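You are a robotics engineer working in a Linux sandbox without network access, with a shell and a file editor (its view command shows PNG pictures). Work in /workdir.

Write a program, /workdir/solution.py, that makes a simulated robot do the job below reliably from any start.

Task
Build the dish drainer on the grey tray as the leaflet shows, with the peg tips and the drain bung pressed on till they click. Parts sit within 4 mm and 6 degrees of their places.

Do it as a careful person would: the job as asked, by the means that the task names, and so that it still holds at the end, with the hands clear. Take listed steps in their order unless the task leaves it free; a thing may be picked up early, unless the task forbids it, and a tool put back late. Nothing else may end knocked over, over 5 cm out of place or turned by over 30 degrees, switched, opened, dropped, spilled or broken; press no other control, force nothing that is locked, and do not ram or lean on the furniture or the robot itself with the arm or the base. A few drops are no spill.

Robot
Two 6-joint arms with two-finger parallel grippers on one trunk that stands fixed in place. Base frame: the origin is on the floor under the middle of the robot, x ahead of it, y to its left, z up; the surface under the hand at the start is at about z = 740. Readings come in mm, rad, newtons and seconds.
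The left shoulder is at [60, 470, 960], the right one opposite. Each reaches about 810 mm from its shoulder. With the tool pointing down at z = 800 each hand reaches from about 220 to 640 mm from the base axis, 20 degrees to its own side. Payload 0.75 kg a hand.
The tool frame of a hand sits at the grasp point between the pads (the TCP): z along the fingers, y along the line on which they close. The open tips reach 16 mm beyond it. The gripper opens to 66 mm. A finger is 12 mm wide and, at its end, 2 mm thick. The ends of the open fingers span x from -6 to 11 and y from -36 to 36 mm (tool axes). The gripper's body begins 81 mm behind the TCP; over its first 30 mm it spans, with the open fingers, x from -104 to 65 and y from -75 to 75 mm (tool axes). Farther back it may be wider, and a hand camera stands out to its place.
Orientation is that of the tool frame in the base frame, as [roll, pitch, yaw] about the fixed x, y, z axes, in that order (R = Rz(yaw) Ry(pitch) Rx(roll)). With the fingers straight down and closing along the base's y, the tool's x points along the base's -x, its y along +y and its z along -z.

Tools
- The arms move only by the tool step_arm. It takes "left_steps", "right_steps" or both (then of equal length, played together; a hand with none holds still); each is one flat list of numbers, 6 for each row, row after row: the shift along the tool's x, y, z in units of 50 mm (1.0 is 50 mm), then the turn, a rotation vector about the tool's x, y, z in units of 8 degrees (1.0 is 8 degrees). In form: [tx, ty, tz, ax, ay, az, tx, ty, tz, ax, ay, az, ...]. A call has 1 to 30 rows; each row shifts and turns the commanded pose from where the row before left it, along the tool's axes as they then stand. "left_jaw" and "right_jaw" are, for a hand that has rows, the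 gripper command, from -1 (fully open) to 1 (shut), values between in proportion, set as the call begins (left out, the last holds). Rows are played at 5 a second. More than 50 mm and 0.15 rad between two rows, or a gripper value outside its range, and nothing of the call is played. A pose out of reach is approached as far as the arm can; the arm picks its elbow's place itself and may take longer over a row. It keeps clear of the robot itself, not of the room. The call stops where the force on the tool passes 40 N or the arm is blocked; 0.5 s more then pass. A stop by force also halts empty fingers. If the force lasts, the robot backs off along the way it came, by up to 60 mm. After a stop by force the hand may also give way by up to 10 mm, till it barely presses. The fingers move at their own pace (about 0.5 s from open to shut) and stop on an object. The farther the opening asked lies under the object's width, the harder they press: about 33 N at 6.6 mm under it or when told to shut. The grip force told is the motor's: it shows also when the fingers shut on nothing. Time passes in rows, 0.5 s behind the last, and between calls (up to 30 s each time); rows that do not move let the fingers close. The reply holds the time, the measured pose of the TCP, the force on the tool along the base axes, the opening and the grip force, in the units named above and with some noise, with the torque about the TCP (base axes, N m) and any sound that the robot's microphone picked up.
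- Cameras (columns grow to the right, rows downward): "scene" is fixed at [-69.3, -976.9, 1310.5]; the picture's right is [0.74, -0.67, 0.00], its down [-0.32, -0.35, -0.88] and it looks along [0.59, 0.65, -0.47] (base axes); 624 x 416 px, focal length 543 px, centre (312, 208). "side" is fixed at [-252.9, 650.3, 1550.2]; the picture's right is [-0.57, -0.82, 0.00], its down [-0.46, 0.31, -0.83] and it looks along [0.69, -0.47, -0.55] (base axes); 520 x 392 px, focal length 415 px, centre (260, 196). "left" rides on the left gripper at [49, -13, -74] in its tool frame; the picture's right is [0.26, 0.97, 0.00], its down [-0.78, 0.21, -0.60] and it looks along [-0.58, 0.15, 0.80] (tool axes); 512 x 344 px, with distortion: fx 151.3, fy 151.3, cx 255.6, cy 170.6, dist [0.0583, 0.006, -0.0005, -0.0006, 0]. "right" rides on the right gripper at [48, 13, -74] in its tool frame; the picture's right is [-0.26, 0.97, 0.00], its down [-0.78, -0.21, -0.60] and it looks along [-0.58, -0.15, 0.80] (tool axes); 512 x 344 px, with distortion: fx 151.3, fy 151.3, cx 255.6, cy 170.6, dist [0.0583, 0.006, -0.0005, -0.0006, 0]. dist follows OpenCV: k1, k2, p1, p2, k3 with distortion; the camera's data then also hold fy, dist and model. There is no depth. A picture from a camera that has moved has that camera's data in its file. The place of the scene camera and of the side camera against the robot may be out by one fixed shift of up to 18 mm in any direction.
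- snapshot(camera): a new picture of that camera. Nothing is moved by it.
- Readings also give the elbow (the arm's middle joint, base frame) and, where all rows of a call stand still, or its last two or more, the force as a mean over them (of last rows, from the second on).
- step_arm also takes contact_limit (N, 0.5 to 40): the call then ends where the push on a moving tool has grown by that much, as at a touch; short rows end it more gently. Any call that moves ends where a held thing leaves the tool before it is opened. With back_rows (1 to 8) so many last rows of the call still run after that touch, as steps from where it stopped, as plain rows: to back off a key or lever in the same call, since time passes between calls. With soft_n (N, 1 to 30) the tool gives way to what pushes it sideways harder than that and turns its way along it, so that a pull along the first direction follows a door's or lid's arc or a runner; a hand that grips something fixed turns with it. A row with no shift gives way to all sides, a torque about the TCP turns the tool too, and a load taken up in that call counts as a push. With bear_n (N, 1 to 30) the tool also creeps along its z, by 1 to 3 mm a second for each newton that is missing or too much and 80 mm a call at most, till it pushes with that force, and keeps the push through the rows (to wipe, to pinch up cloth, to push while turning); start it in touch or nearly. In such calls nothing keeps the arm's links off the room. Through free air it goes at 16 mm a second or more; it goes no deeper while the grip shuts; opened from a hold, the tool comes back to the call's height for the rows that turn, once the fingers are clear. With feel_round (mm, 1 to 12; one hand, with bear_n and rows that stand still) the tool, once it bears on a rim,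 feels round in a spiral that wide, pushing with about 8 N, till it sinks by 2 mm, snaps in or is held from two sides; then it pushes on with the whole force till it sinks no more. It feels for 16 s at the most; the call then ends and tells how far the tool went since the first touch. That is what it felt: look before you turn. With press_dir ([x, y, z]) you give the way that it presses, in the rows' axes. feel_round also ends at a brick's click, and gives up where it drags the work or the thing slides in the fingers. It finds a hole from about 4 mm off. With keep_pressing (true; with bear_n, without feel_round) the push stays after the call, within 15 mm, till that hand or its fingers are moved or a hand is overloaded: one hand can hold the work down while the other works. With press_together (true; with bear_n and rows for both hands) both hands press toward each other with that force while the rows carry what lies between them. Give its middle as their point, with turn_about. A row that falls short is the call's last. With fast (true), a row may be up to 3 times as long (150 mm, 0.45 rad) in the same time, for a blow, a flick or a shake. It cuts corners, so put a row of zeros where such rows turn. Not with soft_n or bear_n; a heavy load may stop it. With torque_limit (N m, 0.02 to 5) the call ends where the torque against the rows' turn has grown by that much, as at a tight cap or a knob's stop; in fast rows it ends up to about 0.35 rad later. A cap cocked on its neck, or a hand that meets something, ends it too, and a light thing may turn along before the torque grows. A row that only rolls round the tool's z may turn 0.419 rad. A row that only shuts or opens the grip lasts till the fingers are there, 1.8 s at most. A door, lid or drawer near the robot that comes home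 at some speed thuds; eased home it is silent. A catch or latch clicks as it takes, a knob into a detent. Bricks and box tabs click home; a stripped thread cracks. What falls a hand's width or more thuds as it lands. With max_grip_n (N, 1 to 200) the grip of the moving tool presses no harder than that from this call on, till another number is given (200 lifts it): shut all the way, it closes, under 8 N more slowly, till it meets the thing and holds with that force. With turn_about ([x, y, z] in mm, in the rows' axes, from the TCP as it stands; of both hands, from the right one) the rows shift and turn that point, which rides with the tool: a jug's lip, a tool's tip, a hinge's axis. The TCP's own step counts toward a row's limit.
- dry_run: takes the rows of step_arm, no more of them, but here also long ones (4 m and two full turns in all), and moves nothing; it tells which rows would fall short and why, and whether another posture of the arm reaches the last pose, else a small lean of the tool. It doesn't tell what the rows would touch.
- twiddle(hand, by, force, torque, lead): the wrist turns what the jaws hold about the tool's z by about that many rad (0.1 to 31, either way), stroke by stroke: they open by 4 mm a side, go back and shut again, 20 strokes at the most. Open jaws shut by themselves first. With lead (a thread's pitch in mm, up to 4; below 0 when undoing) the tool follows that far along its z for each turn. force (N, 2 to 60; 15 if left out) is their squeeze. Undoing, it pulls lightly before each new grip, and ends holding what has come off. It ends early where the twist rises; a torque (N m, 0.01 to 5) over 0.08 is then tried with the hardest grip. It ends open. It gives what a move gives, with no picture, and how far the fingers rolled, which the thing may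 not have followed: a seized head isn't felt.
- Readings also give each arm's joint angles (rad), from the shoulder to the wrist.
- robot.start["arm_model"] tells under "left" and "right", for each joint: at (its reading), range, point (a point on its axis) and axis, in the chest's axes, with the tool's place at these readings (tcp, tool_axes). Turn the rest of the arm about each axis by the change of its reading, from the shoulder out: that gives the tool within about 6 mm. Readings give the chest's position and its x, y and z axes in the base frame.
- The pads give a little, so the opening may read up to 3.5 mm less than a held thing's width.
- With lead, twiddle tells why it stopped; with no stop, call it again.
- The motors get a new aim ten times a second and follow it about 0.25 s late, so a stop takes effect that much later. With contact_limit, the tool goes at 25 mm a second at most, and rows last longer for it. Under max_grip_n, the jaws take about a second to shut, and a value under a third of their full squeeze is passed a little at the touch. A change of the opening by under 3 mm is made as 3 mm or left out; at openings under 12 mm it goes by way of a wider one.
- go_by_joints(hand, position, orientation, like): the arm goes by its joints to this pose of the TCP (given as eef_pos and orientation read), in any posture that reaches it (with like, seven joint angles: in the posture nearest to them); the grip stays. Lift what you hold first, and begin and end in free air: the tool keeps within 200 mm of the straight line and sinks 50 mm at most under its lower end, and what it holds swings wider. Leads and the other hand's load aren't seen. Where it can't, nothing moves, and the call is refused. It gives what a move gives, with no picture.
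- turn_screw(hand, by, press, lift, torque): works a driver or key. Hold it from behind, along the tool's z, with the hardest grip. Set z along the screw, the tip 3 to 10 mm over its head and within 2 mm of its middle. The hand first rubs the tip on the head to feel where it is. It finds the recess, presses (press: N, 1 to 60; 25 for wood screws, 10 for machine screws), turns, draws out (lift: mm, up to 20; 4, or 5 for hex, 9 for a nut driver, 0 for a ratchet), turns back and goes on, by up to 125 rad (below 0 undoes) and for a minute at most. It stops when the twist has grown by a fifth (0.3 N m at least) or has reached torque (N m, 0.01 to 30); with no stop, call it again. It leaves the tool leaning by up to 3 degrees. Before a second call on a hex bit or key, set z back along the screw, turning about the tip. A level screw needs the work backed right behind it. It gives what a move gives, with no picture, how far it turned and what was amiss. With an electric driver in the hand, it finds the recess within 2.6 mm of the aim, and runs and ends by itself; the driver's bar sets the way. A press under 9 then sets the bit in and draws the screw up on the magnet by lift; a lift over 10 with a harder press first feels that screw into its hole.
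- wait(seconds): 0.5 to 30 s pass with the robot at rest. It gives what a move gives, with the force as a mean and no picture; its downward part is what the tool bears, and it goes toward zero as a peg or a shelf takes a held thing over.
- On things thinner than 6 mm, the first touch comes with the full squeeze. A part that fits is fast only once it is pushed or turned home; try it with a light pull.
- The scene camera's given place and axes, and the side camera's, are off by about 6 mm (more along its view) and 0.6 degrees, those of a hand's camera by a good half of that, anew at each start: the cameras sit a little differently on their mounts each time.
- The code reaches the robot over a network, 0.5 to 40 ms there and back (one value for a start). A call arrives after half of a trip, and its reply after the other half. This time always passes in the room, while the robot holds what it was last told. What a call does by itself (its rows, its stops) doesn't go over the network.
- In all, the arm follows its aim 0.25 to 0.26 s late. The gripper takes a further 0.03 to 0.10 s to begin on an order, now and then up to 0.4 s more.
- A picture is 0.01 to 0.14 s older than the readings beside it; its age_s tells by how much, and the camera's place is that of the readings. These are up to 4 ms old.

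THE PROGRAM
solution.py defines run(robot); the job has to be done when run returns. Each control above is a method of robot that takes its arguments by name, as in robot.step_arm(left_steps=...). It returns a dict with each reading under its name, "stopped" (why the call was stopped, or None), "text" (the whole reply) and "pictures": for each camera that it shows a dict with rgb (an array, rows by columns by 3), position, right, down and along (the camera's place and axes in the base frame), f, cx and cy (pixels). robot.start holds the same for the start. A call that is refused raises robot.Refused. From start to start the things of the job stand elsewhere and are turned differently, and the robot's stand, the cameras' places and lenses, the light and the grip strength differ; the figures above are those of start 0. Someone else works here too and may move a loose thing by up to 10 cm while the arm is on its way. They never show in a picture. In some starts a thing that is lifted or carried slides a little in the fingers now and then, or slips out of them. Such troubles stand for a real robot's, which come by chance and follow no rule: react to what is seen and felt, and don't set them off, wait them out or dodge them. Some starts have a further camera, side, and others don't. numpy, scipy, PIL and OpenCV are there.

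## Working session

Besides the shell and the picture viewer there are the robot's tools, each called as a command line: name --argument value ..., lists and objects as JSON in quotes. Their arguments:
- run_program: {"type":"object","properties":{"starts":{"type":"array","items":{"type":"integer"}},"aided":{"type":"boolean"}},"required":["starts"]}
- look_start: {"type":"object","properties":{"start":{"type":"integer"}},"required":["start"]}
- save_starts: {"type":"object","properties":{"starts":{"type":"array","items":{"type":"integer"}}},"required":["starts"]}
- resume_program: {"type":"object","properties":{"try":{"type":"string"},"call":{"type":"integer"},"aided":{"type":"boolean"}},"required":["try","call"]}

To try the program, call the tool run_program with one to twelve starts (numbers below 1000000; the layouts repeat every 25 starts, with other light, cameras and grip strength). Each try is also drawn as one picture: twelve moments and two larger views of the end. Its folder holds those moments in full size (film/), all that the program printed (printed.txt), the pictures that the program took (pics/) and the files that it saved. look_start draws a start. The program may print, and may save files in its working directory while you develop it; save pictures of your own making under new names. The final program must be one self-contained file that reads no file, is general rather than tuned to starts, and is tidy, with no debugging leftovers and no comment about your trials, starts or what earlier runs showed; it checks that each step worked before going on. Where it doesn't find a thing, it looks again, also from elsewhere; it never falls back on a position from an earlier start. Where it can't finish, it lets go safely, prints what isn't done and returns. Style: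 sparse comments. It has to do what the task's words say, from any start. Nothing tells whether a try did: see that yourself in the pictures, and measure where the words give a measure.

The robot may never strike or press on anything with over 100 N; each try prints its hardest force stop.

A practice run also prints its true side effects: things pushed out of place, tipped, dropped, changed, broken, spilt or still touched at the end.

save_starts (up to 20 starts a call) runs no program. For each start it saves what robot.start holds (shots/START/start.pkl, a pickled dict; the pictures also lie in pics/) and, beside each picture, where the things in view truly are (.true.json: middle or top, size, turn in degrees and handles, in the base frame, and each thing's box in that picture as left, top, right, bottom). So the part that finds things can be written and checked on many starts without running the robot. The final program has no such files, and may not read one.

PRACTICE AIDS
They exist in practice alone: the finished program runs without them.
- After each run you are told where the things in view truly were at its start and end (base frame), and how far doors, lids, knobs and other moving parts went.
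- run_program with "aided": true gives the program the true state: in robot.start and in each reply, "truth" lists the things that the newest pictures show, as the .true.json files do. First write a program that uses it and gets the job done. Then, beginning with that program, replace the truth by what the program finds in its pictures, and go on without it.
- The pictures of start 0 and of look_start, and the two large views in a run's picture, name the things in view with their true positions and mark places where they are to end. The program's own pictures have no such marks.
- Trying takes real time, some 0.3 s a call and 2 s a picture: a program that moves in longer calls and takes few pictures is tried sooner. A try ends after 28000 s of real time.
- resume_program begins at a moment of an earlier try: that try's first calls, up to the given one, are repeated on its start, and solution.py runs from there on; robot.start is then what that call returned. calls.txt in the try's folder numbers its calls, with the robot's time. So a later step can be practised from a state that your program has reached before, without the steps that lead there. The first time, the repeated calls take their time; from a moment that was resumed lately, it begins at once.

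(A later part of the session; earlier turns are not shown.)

run_program --starts '[200,201,202,203,205,206,207,211,212,214,219,223]' --aided true

```text
start 200: the program ran to its end; ended at 1076 s after 474 calls; force stops 0; side effects: none; picture: runs/020_start200/film.png
truly, at the start (base frame, mm): drainer tray middle [470.0, -260.0, 761.0], turned -90.0 degrees; hoop rail middle [470.0, -465.0, 761.0], turned 0.0 degrees; hoop rail middle [470.0, -521.0, 761.0], turned 0.0 degrees; peg rail middle [470.0, -579.0, 762.0], turned 0.0 degrees; plate hoop middle [556.0, 135.0, 800.0], turned -90.0 degrees; plate hoop middle [556.0, 101.0, 800.0], turned -90.0 degrees; plate hoop middle [556.0, 67.0, 800.0], turned -90.0 degrees; plate hoop middle [556.0, 33.0, 800.0], turned -90.0 degrees; plate hoop middle [556.0, -1.0, 800.0], turned -90.0 degrees; plate hoop middle [556.0, -35.0, 800.0], turned -90.0 degrees; glass peg middle [430.0, 115.0, 813.0], turned -90.0 degrees; glass peg middle [430.0, 50.0, 813.0], turned -90.0 degrees; glass peg middle [430.0, -15.0, 813.0], turned -90.0 degrees; cutlery cup middle [625.0, -664.0, 786.0], turned 60.0 degrees; lift out strainer middle [482.0, -671.0, 795.0], turned 29.0 degrees; peg tip middle [384.0, -56.0, 759.0], turned -99.0 degrees
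truly, at the end (base frame, mm): drainer tray middle [469.0, -258.0, 761.0], turned -90.0 degrees; hoop rail middle [393.0, -222.0, 766.0], turned 90.0 degrees; hoop rail middle [488.0, -222.0, 766.0], turned 90.0 degrees; peg rail middle [548.0, -258.0, 767.0], turned -90.0 degrees; plate hoop middle [556.0, 135.0, 800.0], turned -90.0 degrees; plate hoop middle [556.0, 104.0, 800.0], turned -90.0 degrees; plate hoop middle [556.0, 83.0, 808.0], turned -90.0 degrees; plate hoop middle [539.0, -44.0, 776.0], turned -90.0 degrees; plate hoop middle [440.0, -137.0, 801.0], turned 91.0 degrees; plate hoop middle [505.0, -49.0, 775.0], turned -70.0 degrees; glass peg middle [430.0, 115.0, 813.0], turned -90.0 degrees; glass peg middle [430.0, 50.0, 813.0], turned -90.0 degrees; glass peg middle [430.0, -15.0, 813.0], turned -90.0 degrees; cutlery cup middle [625.0, -664.0, 786.0], turned 60.0 degrees; lift out strainer middle [482.0, -671.0, 795.0], turned 29.0 degrees; peg tip middle [384.0, -56.0, 759.0], turned -99.0 degrees
stopped early
done 4 setbacks 4 calls 474 cpu 407 wall 2335

start 201: the program ran to its end; ended at 1063 s after 501 calls; force stops 0; side effects: none; picture: runs/020_start201/film.png
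truly, at the start (base frame, mm): drainer tray middle [476.0, -207.0, 761.0], turned -10.0 degrees; hoop rail middle [474.0, -382.0, 761.0], turned 2.0 degrees; hoop rail middle [476.0, -438.0, 761.0], turned 2.0 degrees; peg rail middle [478.0, -496.0, 762.0], turned 2.0 degrees; plate hoop middle [536.0, 221.0, 800.0], turned -88.0 degrees; plate hoop middle [538.0, 187.0, 800.0], turned -88.0 degrees; plate hoop middle [539.0, 153.0, 800.0], turned -88.0 degrees; plate hoop middle [540.0, 119.0, 800.0], turned -88.0 degrees; plate hoop middle [542.0, 85.0, 800.0], turned -88.0 degrees; plate hoop middle [543.0, 51.0, 800.0], turned -88.0 degrees; glass peg middle [411.0, 196.0, 813.0], turned -88.0 degrees; glass peg middle [414.0, 131.0, 813.0], turned -88.0 degrees; glass peg middle [416.0, 66.0, 813.0], turned -88.0 degrees; cutlery cup middle [642.0, -564.0, 786.0], turned 158.0 degrees; lift out strainer middle [326.0, -565.0, 795.0], turned -159.0 degrees; peg tip middle [345.0, 232.0, 759.0], turned -129.0 degrees
truly, at the end (base frame, mm): drainer tray middle [475.0, -207.0, 761.0], turned -10.0 degrees; hoop rail middle [426.0, -275.0, 766.0], turned -10.0 degrees; hoop rail middle [443.0, -180.0, 766.0], turned -10.0 degrees; peg rail middle [489.0, -127.0, 767.0], turned -10.0 degrees; plate hoop middle [536.0, 221.0, 800.0], turned -88.0 degrees; plate hoop middle [537.0, 187.0, 800.0], turned -88.0 degrees; plate hoop middle [357.0, -294.0, 767.0], turned 48.0 degrees; plate hoop middle [518.0, -242.0, 801.0], turned 170.0 degrees; plate hoop middle [541.0, 85.0, 800.0], turned -88.0 degrees; plate hoop middle [474.0, -438.0, 753.0], turned -57.0 degrees; glass peg middle [411.0, 196.0, 813.0], turned -88.0 degrees; glass peg middle [414.0, 131.0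, 813.0], turned -88.0 degrees; glass peg middle [416.0, 66.0, 813.0], turned -88.0 degrees; cutlery cup middle [642.0, -564.0, 786.0], turned 158.0 degrees; lift out strainer middle [326.0, -565.0, 795.0], turned -159.0 degrees; peg tip middle [345.0, 232.0, 759.0], turned -129.0 degrees
stopped early
done 4 setbacks 7 calls 501 cpu 369 wall 2233

start 202: the program ran to its end; ended at 975 s after 528 calls; force stops 1, the hardest at 40 N; side effects: drainer hoop2 is still touched; picture: runs/020_start202/film.png
truly, at the start (base frame, mm): drainer tray middle [462.0, -255.0, 761.0], turned -92.0 degrees; hoop rail middle [456.0, -460.0, 761.0], turned -2.0 degrees; hoop rail middle [415.0, -519.0, 761.0], turned -4.0 degrees; peg rail middle [453.0, -574.0, 762.0], turned -2.0 degrees; plate hoop middle [559.0, 137.0, 800.0], turned -92.0 degrees; plate hoop middle [558.0, 103.0, 800.0], turned -92.0 degrees; plate hoop middle [557.0, 69.0, 800.0], turned -92.0 degrees; plate hoop middle [556.0, 35.0, 800.0], turned -92.0 degrees; plate hoop middle [555.0, 1.0, 800.0], turned -92.0 degrees; plate hoop middle [554.0, -33.0, 800.0], turned -92.0 degrees; glass peg middle [433.0, 121.0, 813.0], turned -92.0 degrees; glass peg middle [431.0, 56.0, 813.0], turned -92.0 degrees; glass peg middle [429.0, -9.0, 813.0], turned -92.0 degrees; cutlery cup middle [566.0, -656.0, 786.0], turned -65.0 degrees; lift out strainer middle [474.0, -654.0, 795.0], turned 42.0 degrees; peg tip middle [313.0, 44.0, 759.0], turned -59.0 degrees
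truly, at the end (base frame, mm): drainer tray middle [462.0, -255.0, 761.0], turned -92.0 degrees; hoop rail middle [386.0, -216.0, 766.0], turned 88.0 degrees; hoop rail middle [482.0, -219.0, 766.0], turned 88.0 degrees; peg rail middle [541.0, -257.0, 767.0], turned 88.0 degrees; plate hoop middle [538.0, 128.0, 800.0], turned -86.0 degrees; plate hoop middle [541.0, 94.0, 800.0], turned -86.0 degrees; plate hoop middle [436.0, -197.0, 823.0], turned -91.0 degrees; plate hoop middle [436.0, -166.0, 801.0], turned -92.0 degrees; plate hoop middle [499.0, -66.0, 775.0], turned -85.0 degrees; plate hoop middle [437.0, -132.0, 801.0], turned -92.0 degrees; glass peg middle [414.0, 99.0, 813.0], turned -86.0 degrees; glass peg middle [418.0, 33.0, 813.0], turned -74.0 degrees; glass peg middle [424.0, -31.0, 813.0], turned -86.0 degrees; cutlery cup middle [566.0, -656.0, 786.0], turned -65.0 degrees; lift out strainer middle [474.0, -654.0, 795.0], turned 42.0 degrees; peg tip middle [313.0, 44.0, 759.0], turned -59.0 degrees
stopped early
done 5 setbacks 4 calls 528 cpu 328 wall 2158

start 203: the program ran to its end; ended at 1032 s after 453 calls; force stops 0; side effects: drainer hoop2 is still touched; picture: runs/020_start203/film.png
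truly, at the start (base frame, mm): drainer tray middle [470.0, -260.0, 761.0], turned -90.0 degrees; hoop rail middle [470.0, -465.0, 761.0], turned 0.0 degrees; hoop rail middle [470.0, -521.0, 761.0], turned 0.0 degrees; peg rail middle [507.0, -582.0, 762.0], turned -8.0 degrees; plate hoop middle [556.0, 135.0, 800.0], turned -90.0 degrees; plate hoop middle [556.0, 101.0, 800.0], turned -90.0 degrees; plate hoop middle [556.0, 67.0, 800.0], turned -90.0 degrees; plate hoop middle [556.0, 33.0, 800.0], turned -90.0 degrees; plate hoop middle [556.0, -1.0, 800.0], turned -90.0 degrees; plate hoop middle [556.0, -35.0, 800.0], turned -90.0 degrees; glass peg middle [430.0, 115.0, 813.0], turned -90.0 degrees; glass peg middle [430.0, 50.0, 813.0], turned -90.0 degrees; glass peg middle [430.0, -15.0, 813.0], turned -90.0 degrees; cutlery cup middle [604.0, -665.0, 786.0], turned -123.0 degrees; lift out strainer middle [369.0, -673.0, 795.0], turned -138.0 degrees; peg tip middle [290.0, -125.0, 749.0], turned -84.0 degrees
truly, at the end (base frame, mm): drainer tray middle [470.0, -260.0, 761.0], turned -90.0 degrees; hoop rail middle [394.0, -223.0, 766.0], turned 90.0 degrees; hoop rail middle [490.0, -223.0, 766.0], turned 90.0 degrees; peg rail middle [551.0, -260.0, 767.0], turned 90.0 degrees; plate hoop middle [556.0, 138.0, 800.0], turned -90.0 degrees; plate hoop middle [556.0, 104.0, 800.0], turned -90.0 degrees; plate hoop middle [316.0, -10.0, 909.0], turned 64.0 degrees; plate hoop middle [534.0, -33.0, 775.0], turned -49.0 degrees; plate hoop middle [442.0, -172.0, 801.0], turned -90.0 degrees; plate hoop middle [442.0, -141.0, 801.0], turned -90.0 degrees; glass peg middle [430.0, 115.0, 813.0], turned -90.0 degrees; glass peg middle [430.0, 50.0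, 813.0], turned -90.0 degrees; glass peg middle [430.0, -15.0, 813.0], turned -90.0 degrees; cutlery cup middle [604.0, -665.0, 786.0], turned -123.0 degrees; lift out strainer middle [369.0, -673.0, 795.0], turned -138.0 degrees; peg tip middle [290.0, -125.0, 749.0], turned -84.0 degrees
stopped early
done 5 setbacks 4 calls 453 cpu 365 wall 2179

start 205: the program ran to its end; ended at 1184 s after 451 calls; force stops 0; side effects: none; picture: runs/020_start205/film.png
truly, at the start (base frame, mm): drainer tray middle [470.0, -260.0, 761.0], turned -90.0 degrees; hoop rail middle [470.0, -465.0, 761.0], turned 0.0 degrees; hoop rail middle [470.0, -521.0, 761.0], turned 0.0 degrees; peg rail middle [470.0, -579.0, 762.0], turned 0.0 degrees; plate hoop middle [556.0, 135.0, 800.0], turned -90.0 degrees; plate hoop middle [556.0, 101.0, 800.0], turned -90.0 degrees; plate hoop middle [556.0, 67.0, 800.0], turned -90.0 degrees; plate hoop middle [556.0, 33.0, 800.0], turned -90.0 degrees; plate hoop middle [556.0, -1.0, 800.0], turned -90.0 degrees; plate hoop middle [556.0, -35.0, 800.0], turned -90.0 degrees; glass peg middle [430.0, 115.0, 813.0], turned -90.0 degrees; glass peg middle [430.0, 50.0, 813.0], turned -90.0 degrees; glass peg middle [430.0, -15.0, 813.0], turned -90.0 degrees; cutlery cup middle [451.0, -661.0, 786.0], turned -110.0 degrees; lift out strainer middle [341.0, -671.0, 795.0], turned -12.0 degrees; peg tip middle [340.0, 89.0, 759.0], turned 26.0 degrees
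truly, at the end (base frame, mm): drainer tray middle [471.0, -260.0, 761.0], turned -90.0 degrees; hoop rail middle [395.0, -223.0, 766.0], turned 90.0 degrees; hoop rail middle [491.0, -223.0, 766.0], turned 90.0 degrees; peg rail middle [551.0, -260.0, 767.0], turned 90.0 degrees; plate hoop middle [556.0, 135.0, 800.0], turned -90.0 degrees; plate hoop middle [556.0, 101.0, 800.0], turned -90.0 degrees; plate hoop middle [561.0, 62.0, 818.0], turned -89.0 degrees; plate hoop middle [523.0, -40.0, 777.0], turned -90.0 degrees; plate hoop middle [555.0, -1.0, 775.0], turned 52.0 degrees; plate hoop middle [443.0, -140.0, 801.0], turned -90.0 degrees; glass peg middle [430.0, 115.0, 813.0], turned -90.0 degrees; glass peg middle [430.0, 50.0, 813.0], turned -90.0 degrees; glass peg middle [430.0, -15.0, 813.0], turned -90.0 degrees; cutlery cup middle [451.0, -661.0, 786.0], turned -110.0 degrees; lift out strainer middle [341.0, -671.0, 795.0], turned -12.0 degrees; peg tip middle [340.0, 89.0, 759.0], turned 26.0 degrees
stopped early
done 4 setbacks 5 calls 451 cpu 434 wall 2431

start 206: the program ran to its end; ended at 1018 s after 386 calls; force stops 0; side effects: none; picture: runs/020_start206/film.png
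truly, at the start (base frame, mm): drainer tray middle [432.0, -70.0, 761.0], turned -172.0 degrees; hoop rail middle [422.0, -319.0, 761.0], turned 1.0 degrees; hoop rail middle [424.0, -375.0, 761.0], turned 1.0 degrees; peg rail middle [425.0, -433.0, 762.0], turned 1.0 degrees; plate hoop middle [493.0, 283.0, 800.0], turned -89.0 degrees; plate hoop middle [494.0, 249.0, 800.0], turned -89.0 degrees; plate hoop middle [495.0, 215.0, 800.0], turned -89.0 degrees; plate hoop middle [495.0, 181.0, 800.0], turned -89.0 degrees; plate hoop middle [496.0, 147.0, 800.0], turned -89.0 degrees; plate hoop middle [497.0, 113.0, 800.0], turned -89.0 degrees; glass peg middle [367.0, 260.0, 813.0], turned -89.0 degrees; glass peg middle [369.0, 195.0, 813.0], turned -89.0 degrees; glass peg middle [371.0, 130.0, 813.0], turned -89.0 degrees; cutlery cup middle [527.0, -506.0, 786.0], turned -89.0 degrees; lift out strainer middle [279.0, -495.0, 795.0], turned 158.0 degrees; peg tip middle [267.0, 228.0, 759.0], turned -162.0 degrees
truly, at the end (base frame, mm): drainer tray middle [433.0, -68.0, 761.0], turned -172.0 degrees; hoop rail middle [472.0, -83.0, 766.0], turned -172.0 degrees; hoop rail middle [459.0, 11.0, 766.0], turned -172.0 degrees; peg rail middle [444.0, -147.0, 767.0], turned 8.0 degrees; plate hoop middle [492.0, 283.0, 800.0], turned -89.0 degrees; plate hoop middle [493.0, 249.0, 800.0], turned -89.0 degrees; plate hoop middle [494.0, 215.0, 800.0], turned -89.0 degrees; plate hoop middle [495.0, 181.0, 800.0], turned -89.0 degrees; plate hoop middle [480.0, 80.0, 771.0], turned 122.0 degrees; plate hoop middle [606.0, -22.0, 765.0], turned 8.0 degrees; glass peg middle [367.0, 260.0, 813.0], turned -89.0 degrees; glass peg middle [369.0, 195.0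, 813.0], turned -89.0 degrees; glass peg middle [370.0, 130.0, 813.0], turned -89.0 degrees; cutlery cup middle [527.0, -506.0, 786.0], turned -89.0 degrees; lift out strainer middle [279.0, -495.0, 795.0], turned 158.0 degrees; peg tip middle [267.0, 228.0, 759.0], turned -162.0 degrees
stopped early
done 3 setbacks 6 calls 386 cpu 371 wall 2154

start 207: the program ran to its end; ended at 1028 s after 467 calls; force stops 0; side effects: none; picture: runs/020_start207/film.png
truly, at the start (base frame, mm): drainer tray middle [470.0, -260.0, 761.0], turned -90.0 degrees; hoop rail middle [516.0, -471.0, 761.0], turned 176.0 degrees; hoop rail middle [470.0, -521.0, 761.0], turned 0.0 degrees; peg rail middle [470.0, -579.0, 762.0], turned 0.0 degrees; plate hoop middle [556.0, 135.0, 800.0], turned -90.0 degrees; plate hoop middle [556.0, 101.0, 800.0], turned -90.0 degrees; plate hoop middle [556.0, 67.0, 800.0], turned -90.0 degrees; plate hoop middle [556.0, 33.0, 800.0], turned -90.0 degrees; plate hoop middle [556.0, -1.0, 800.0], turned -90.0 degrees; plate hoop middle [556.0, -35.0, 800.0], turned -90.0 degrees; glass peg middle [430.0, 115.0, 813.0], turned -90.0 degrees; glass peg middle [430.0, 50.0, 813.0], turned -90.0 degrees; glass peg middle [430.0, -15.0, 813.0], turned -90.0 degrees; cutlery cup middle [656.0, -667.0, 781.0], turned 138.0 degrees; lift out strainer middle [470.0, -655.0, 795.0], turned -90.0 degrees; peg tip middle [347.0, -72.0, 759.0], turned 89.0 degrees
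truly, at the end (base frame, mm): drainer tray middle [470.0, -260.0, 761.0], turned -90.0 degrees; hoop rail middle [394.0, -224.0, 766.0], turned -90.0 degrees; hoop rail middle [490.0, -223.0, 766.0], turned 90.0 degrees; peg rail middle [550.0, -259.0, 767.0], turned -90.0 degrees; plate hoop middle [556.0, 135.0, 800.0], turned -90.0 degrees; plate hoop middle [565.0, 92.0, 818.0], turned -89.0 degrees; plate hoop middle [442.0, -205.0, 801.0], turned 90.0 degrees; plate hoop middle [442.0, -173.0, 801.0], turned -90.0 degrees; plate hoop middle [524.0, -39.0, 775.0], turned -74.0 degrees; plate hoop middle [442.0, -139.0, 801.0], turned 90.0 degrees; glass peg middle [430.0, 115.0, 813.0], turned -90.0 degrees; glass peg middle [430.0, 50.0, 813.0], turned -90.0 degrees; glass peg middle [430.0, -15.0, 813.0], turned -90.0 degrees; cutlery cup middle [657.0, -667.0, 781.0], turned 138.0 degrees; lift out strainer middle [470.0, -655.0, 795.0], turned -90.0 degrees; peg tip middle [347.0, -72.0, 759.0], turned 89.0 degrees
stopped early
done 6 setbacks 4 calls 467 cpu 359 wall 2179

start 211: the program ran to its end; ended at 976 s after 417 calls; force stops 0; side effects: drainer hoop3 on the floor; picture: runs/020_start211/film.png
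truly, at the start (base frame, mm): drainer tray middle [530.0, -156.0, 761.0], turned 179.0 degrees; hoop rail middle [546.0, -320.0, 761.0], turned 2.0 degrees; hoop rail middle [548.0, -376.0, 761.0], turned 2.0 degrees; peg rail middle [550.0, -434.0, 762.0], turned 2.0 degrees; plate hoop middle [609.0, 282.0, 800.0], turned -88.0 degrees; plate hoop middle [610.0, 249.0, 800.0], turned -88.0 degrees; plate hoop middle [612.0, 215.0, 800.0], turned -88.0 degrees; plate hoop middle [613.0, 181.0, 800.0], turned -88.0 degrees; plate hoop middle [614.0, 147.0, 800.0], turned -88.0 degrees; plate hoop middle [616.0, 113.0, 800.0], turned -88.0 degrees; glass peg middle [484.0, 258.0, 813.0], turned -88.0 degrees; glass peg middle [486.0, 193.0, 813.0], turned -88.0 degrees; glass peg middle [489.0, 128.0, 813.0], turned -88.0 degrees; cutlery cup middle [593.0, -523.0, 786.0], turned 22.0 degrees; lift out strainer middle [399.0, -510.0, 795.0], turned 106.0 degrees; peg tip middle [373.0, 10.0, 759.0], turned 17.0 degrees
truly, at the end (base frame, mm): drainer tray middle [528.0, -157.0, 761.0], turned 179.0 degrees; hoop rail middle [564.0, -178.0, 766.0], turned -1.0 degrees; hoop rail middle [566.0, -81.0, 766.0], turned -1.0 degrees; peg rail middle [527.0, -236.0, 767.0], turned -1.0 degrees; plate hoop middle [599.0, 287.0, 800.0], turned -95.0 degrees; plate hoop middle [596.0, 257.0, 800.0], turned -95.0 degrees; plate hoop middle [593.0, 223.0, 800.0], turned -95.0 degrees; plate hoop middle [198.0, 25.0, 66.0], turned 82.0 degrees; plate hoop middle [588.0, 155.0, 800.0], turned -95.0 degrees; plate hoop middle [583.0, 124.0, 775.0], turned -25.0 degrees; glass peg middle [472.0, 280.0, 813.0], turned -92.0 degrees; glass peg middle [466.0, 215.0, 813.0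], turned -97.0 degrees; glass peg middle [460.0, 150.0, 813.0], turned -90.0 degrees; cutlery cup middle [593.0, -523.0, 786.0], turned 22.0 degrees; lift out strainer middle [399.0, -510.0, 795.0], turned 106.0 degrees; peg tip middle [373.0, 10.0, 759.0], turned 17.0 degrees
stopped early
done 3 setbacks 5 calls 417 cpu 425 wall 2335

start 212: the program ran to its end; ended at 995 s after 447 calls; force stops 0; side effects: none; picture: runs/020_start212/film.png
truly, at the start (base frame, mm): drainer tray middle [417.0, -268.0, 761.0], turned -90.0 degrees; hoop rail middle [417.0, -473.0, 761.0], turned 0.0 degrees; hoop rail middle [417.0, -529.0, 761.0], turned 0.0 degrees; peg rail middle [417.0, -587.0, 762.0], turned 0.0 degrees; plate hoop middle [503.0, 127.0, 800.0], turned -90.0 degrees; plate hoop middle [503.0, 93.0, 800.0], turned -90.0 degrees; plate hoop middle [503.0, 59.0, 800.0], turned -90.0 degrees; plate hoop middle [503.0, 25.0, 800.0], turned -90.0 degrees; plate hoop middle [503.0, -9.0, 800.0], turned -90.0 degrees; plate hoop middle [503.0, -43.0, 800.0], turned -90.0 degrees; glass peg middle [377.0, 107.0, 813.0], turned -90.0 degrees; glass peg middle [377.0, 42.0, 813.0], turned -90.0 degrees; glass peg middle [377.0, -23.0, 813.0], turned -90.0 degrees; cutlery cup middle [517.0, -663.0, 786.0], turned -90.0 degrees; lift out strainer middle [269.0, -357.0, 795.0], turned 1.0 degrees; peg tip middle [265.0, -69.0, 759.0], turned -54.0 degrees
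truly, at the end (base frame, mm): drainer tray middle [416.0, -266.0, 761.0], turned -90.0 degrees; hoop rail middle [339.0, -230.0, 766.0], turned 90.0 degrees; hoop rail middle [435.0, -229.0, 766.0], turned 90.0 degrees; peg rail middle [495.0, -266.0, 767.0], turned 90.0 degrees; plate hoop middle [502.0, 131.0, 800.0], turned -90.0 degrees; plate hoop middle [502.0, 93.0, 778.0], turned 170.0 degrees; plate hoop middle [512.0, 50.0, 778.0], turned 61.0 degrees; plate hoop middle [387.0, -176.0, 801.0], turned 90.0 degrees; plate hoop middle [499.0, -12.0, 775.0], turned 74.0 degrees; plate hoop middle [387.0, -145.0, 801.0], turned -90.0 degrees; glass peg middle [377.0, 108.0, 813.0], turned -90.0 degrees; glass peg middle [377.0, 43.0, 813.0], turned -90.0 degrees; glass peg middle [377.0, -22.0, 813.0], turned -90.0 degrees; cutlery cup middle [517.0, -663.0, 786.0], turned -90.0 degrees; lift out strainer middle [269.0, -357.0, 795.0], turned 1.0 degrees; peg tip middle [265.0, -69.0, 759.0], turned -54.0 degrees
stopped early
done 5 setbacks 5 calls 447 cpu 374 wall 2194

start 214: the program ran to its end; ended at 877 s after 366 calls; force stops 0; side effects: none; picture: runs/020_start214/film.png
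truly, at the start (base frame, mm): drainer tray middle [454.0, -264.0, 761.0], turned -89.0 degrees; hoop rail middle [457.0, -469.0, 761.0], turned 1.0 degrees; hoop rail middle [457.0, -525.0, 761.0], turned 1.0 degrees; peg rail middle [458.0, -582.0, 762.0], turned 1.0 degrees; plate hoop middle [535.0, 132.0, 800.0], turned -89.0 degrees; plate hoop middle [536.0, 98.0, 800.0], turned -89.0 degrees; plate hoop middle [536.0, 64.0, 800.0], turned -89.0 degrees; plate hoop middle [537.0, 30.0, 800.0], turned -89.0 degrees; plate hoop middle [537.0, -4.0, 800.0], turned -89.0 degrees; plate hoop middle [538.0, -38.0, 800.0], turned -89.0 degrees; glass peg middle [410.0, 111.0, 813.0], turned -89.0 degrees; glass peg middle [411.0, 46.0, 813.0], turned -89.0 degrees; glass peg middle [411.0, -19.0, 813.0], turned -89.0 degrees; cutlery cup middle [559.0, -657.0, 786.0], turned -89.0 degrees; lift out strainer middle [459.0, -658.0, 795.0], turned -89.0 degrees; peg tip middle [359.0, -36.0, 759.0], turned 170.0 degrees
truly, at the end (base frame, mm): drainer tray middle [452.0, -263.0, 761.0], turned -89.0 degrees; hoop rail middle [375.0, -228.0, 766.0], turned 91.0 degrees; hoop rail middle [471.0, -227.0, 766.0], turned 91.0 degrees; peg rail middle [531.0, -261.0, 767.0], turned 91.0 degrees; plate hoop middle [535.0, 132.0, 800.0], turned -89.0 degrees; plate hoop middle [536.0, 98.0, 800.0], turned -89.0 degrees; plate hoop middle [536.0, 64.0, 800.0], turned -89.0 degrees; plate hoop middle [536.0, 33.0, 800.0], turned -89.0 degrees; plate hoop middle [522.0, -9.0, 775.0], turned 49.0 degrees; plate hoop middle [421.0, -142.0, 801.0], turned -89.0 degrees; glass peg middle [410.0, 111.0, 813.0], turned -89.0 degrees; glass peg middle [410.0, 46.0, 813.0],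 turned -89.0 degrees; glass peg middle [411.0, -19.0, 813.0], turned -89.0 degrees; cutlery cup middle [559.0, -657.0, 786.0], turned -89.0 degrees; lift out strainer middle [459.0, -658.0, 795.0], turned -89.0 degrees; peg tip middle [359.0, -36.0, 759.0], turned 170.0 degrees
stopped early
done 4 setbacks 2 calls 366 cpu 372 wall 2154

start 219: the program ran to its end; ended at 1027 s after 501 calls; force stops 0; side effects: none; picture: runs/020_start219/film.png
truly, at the start (base frame, mm): drainer tray middle [465.0, -61.0, 761.0], turned 3.0 degrees; hoop rail middle [470.0, -315.0, 761.0], turned 0.0 degrees; hoop rail middle [397.0, -249.0, 761.0], turned 180.0 degrees; peg rail middle [470.0, -429.0, 762.0], turned 0.0 degrees; plate hoop middle [556.0, 285.0, 800.0], turned -90.0 degrees; plate hoop middle [556.0, 251.0, 800.0], turned -90.0 degrees; plate hoop middle [556.0, 217.0, 800.0], turned -90.0 degrees; plate hoop middle [556.0, 183.0, 800.0], turned -90.0 degrees; plate hoop middle [556.0, 149.0, 800.0], turned -90.0 degrees; plate hoop middle [556.0, 115.0, 800.0], turned -90.0 degrees; glass peg middle [430.0, 265.0, 813.0], turned -90.0 degrees; glass peg middle [430.0, 200.0, 813.0], turned -90.0 degrees; glass peg middle [430.0, 135.0, 813.0], turned -90.0 degrees; cutlery cup middle [319.0, -498.0, 786.0], turned 56.0 degrees; lift out strainer middle [502.0, -491.0, 795.0], turned -166.0 degrees; peg tip middle [325.0, 262.0, 759.0], turned 52.0 degrees
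truly, at the end (base frame, mm): drainer tray middle [462.0, -64.0, 761.0], turned 3.0 degrees; hoop rail middle [425.0, -46.0, 766.0], turned -177.0 degrees; hoop rail middle [430.0, -141.0, 766.0], turned -177.0 degrees; peg rail middle [457.0, 16.0, 767.0], turned -177.0 degrees; plate hoop middle [556.0, 285.0, 800.0], turned -90.0 degrees; plate hoop middle [556.0, 251.0, 800.0], turned -90.0 degrees; plate hoop middle [556.0, 217.0, 800.0], turned -90.0 degrees; plate hoop middle [442.0, -93.0, 801.0], turned -177.0 degrees; plate hoop middle [477.0, -91.0, 801.0], turned 3.0 degrees; plate hoop middle [512.0, -89.0, 801.0], turned 3.0 degrees; glass peg middle [430.0, 265.0, 813.0], turned -90.0 degrees; glass peg middle [430.0, 200.0, 813.0], turned -90.0 degrees; glass peg middle [430.0, 135.0, 813.0], turned -88.0 degrees; cutlery cup middle [319.0, -498.0, 786.0], turned 56.0 degrees; lift out strainer middle [502.0, -491.0, 795.0], turned -166.0 degrees; peg tip middle [325.0, 262.0, 759.0], turned 52.0 degrees
stopped early
done 6 setbacks 5 calls 501 cpu 332 wall 2156

start 223: the program ran to its end; ended at 977 s after 398 calls; force stops 0; side effects: none; picture: runs/020_start223/film.png
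truly, at the start (base frame, mm): drainer tray middle [513.0, -181.0, 761.0], turned 90.0 degrees; hoop rail middle [520.0, -365.0, 761.0], turned 0.0 degrees; hoop rail middle [520.0, -421.0, 761.0], turned 0.0 degrees; peg rail middle [520.0, -479.0, 762.0], turned 0.0 degrees; plate hoop middle [606.0, 235.0, 800.0], turned -90.0 degrees; plate hoop middle [606.0, 201.0, 800.0], turned -90.0 degrees; plate hoop middle [606.0, 167.0, 800.0], turned -90.0 degrees; plate hoop middle [606.0, 133.0, 800.0], turned -90.0 degrees; plate hoop middle [606.0, 99.0, 800.0], turned -90.0 degrees; plate hoop middle [606.0, 65.0, 800.0], turned -90.0 degrees; glass peg middle [480.0, 215.0, 813.0], turned -90.0 degrees; glass peg middle [480.0, 150.0, 813.0], turned -90.0 degrees; glass peg middle [480.0, 85.0, 813.0], turned -90.0 degrees; cutlery cup middle [620.0, -555.0, 786.0], turned -90.0 degrees; lift out strainer middle [419.0, -558.0, 795.0], turned 76.0 degrees; peg tip middle [412.0, 31.0, 759.0], turned -91.0 degrees
truly, at the end (base frame, mm): drainer tray middle [512.0, -180.0, 761.0], turned 90.0 degrees; hoop rail middle [491.0, -216.0, 766.0], turned 90.0 degrees; hoop rail middle [587.0, -216.0, 766.0], turned -90.0 degrees; peg rail middle [431.0, -179.0, 767.0], turned 90.0 degrees; plate hoop middle [606.0, 235.0, 800.0], turned -90.0 degrees; plate hoop middle [606.0, 201.0, 800.0], turned -90.0 degrees; plate hoop middle [606.0, 167.0, 800.0], turned -90.0 degrees; plate hoop middle [606.0, 133.0, 800.0], turned -90.0 degrees; plate hoop middle [594.0, 94.0, 818.0], turned -90.0 degrees; plate hoop middle [405.0, -25.0, 761.0], turned -4.0 degrees; glass peg middle [480.0, 215.0, 813.0], turned -90.0 degrees; glass peg middle [480.0, 150.0, 813.0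], turned -90.0 degrees; glass peg middle [480.0, 85.0, 813.0], turned -90.0 degrees; cutlery cup middle [620.0, -555.0, 786.0], turned -90.0 degrees; lift out strainer middle [481.0, -542.0, 795.0], turned 75.0 degrees; peg tip middle [411.0, 36.0, 759.0], turned -85.0 degrees
stopped early
done 3 setbacks 4 calls 398 cpu 378 wall 2255
```

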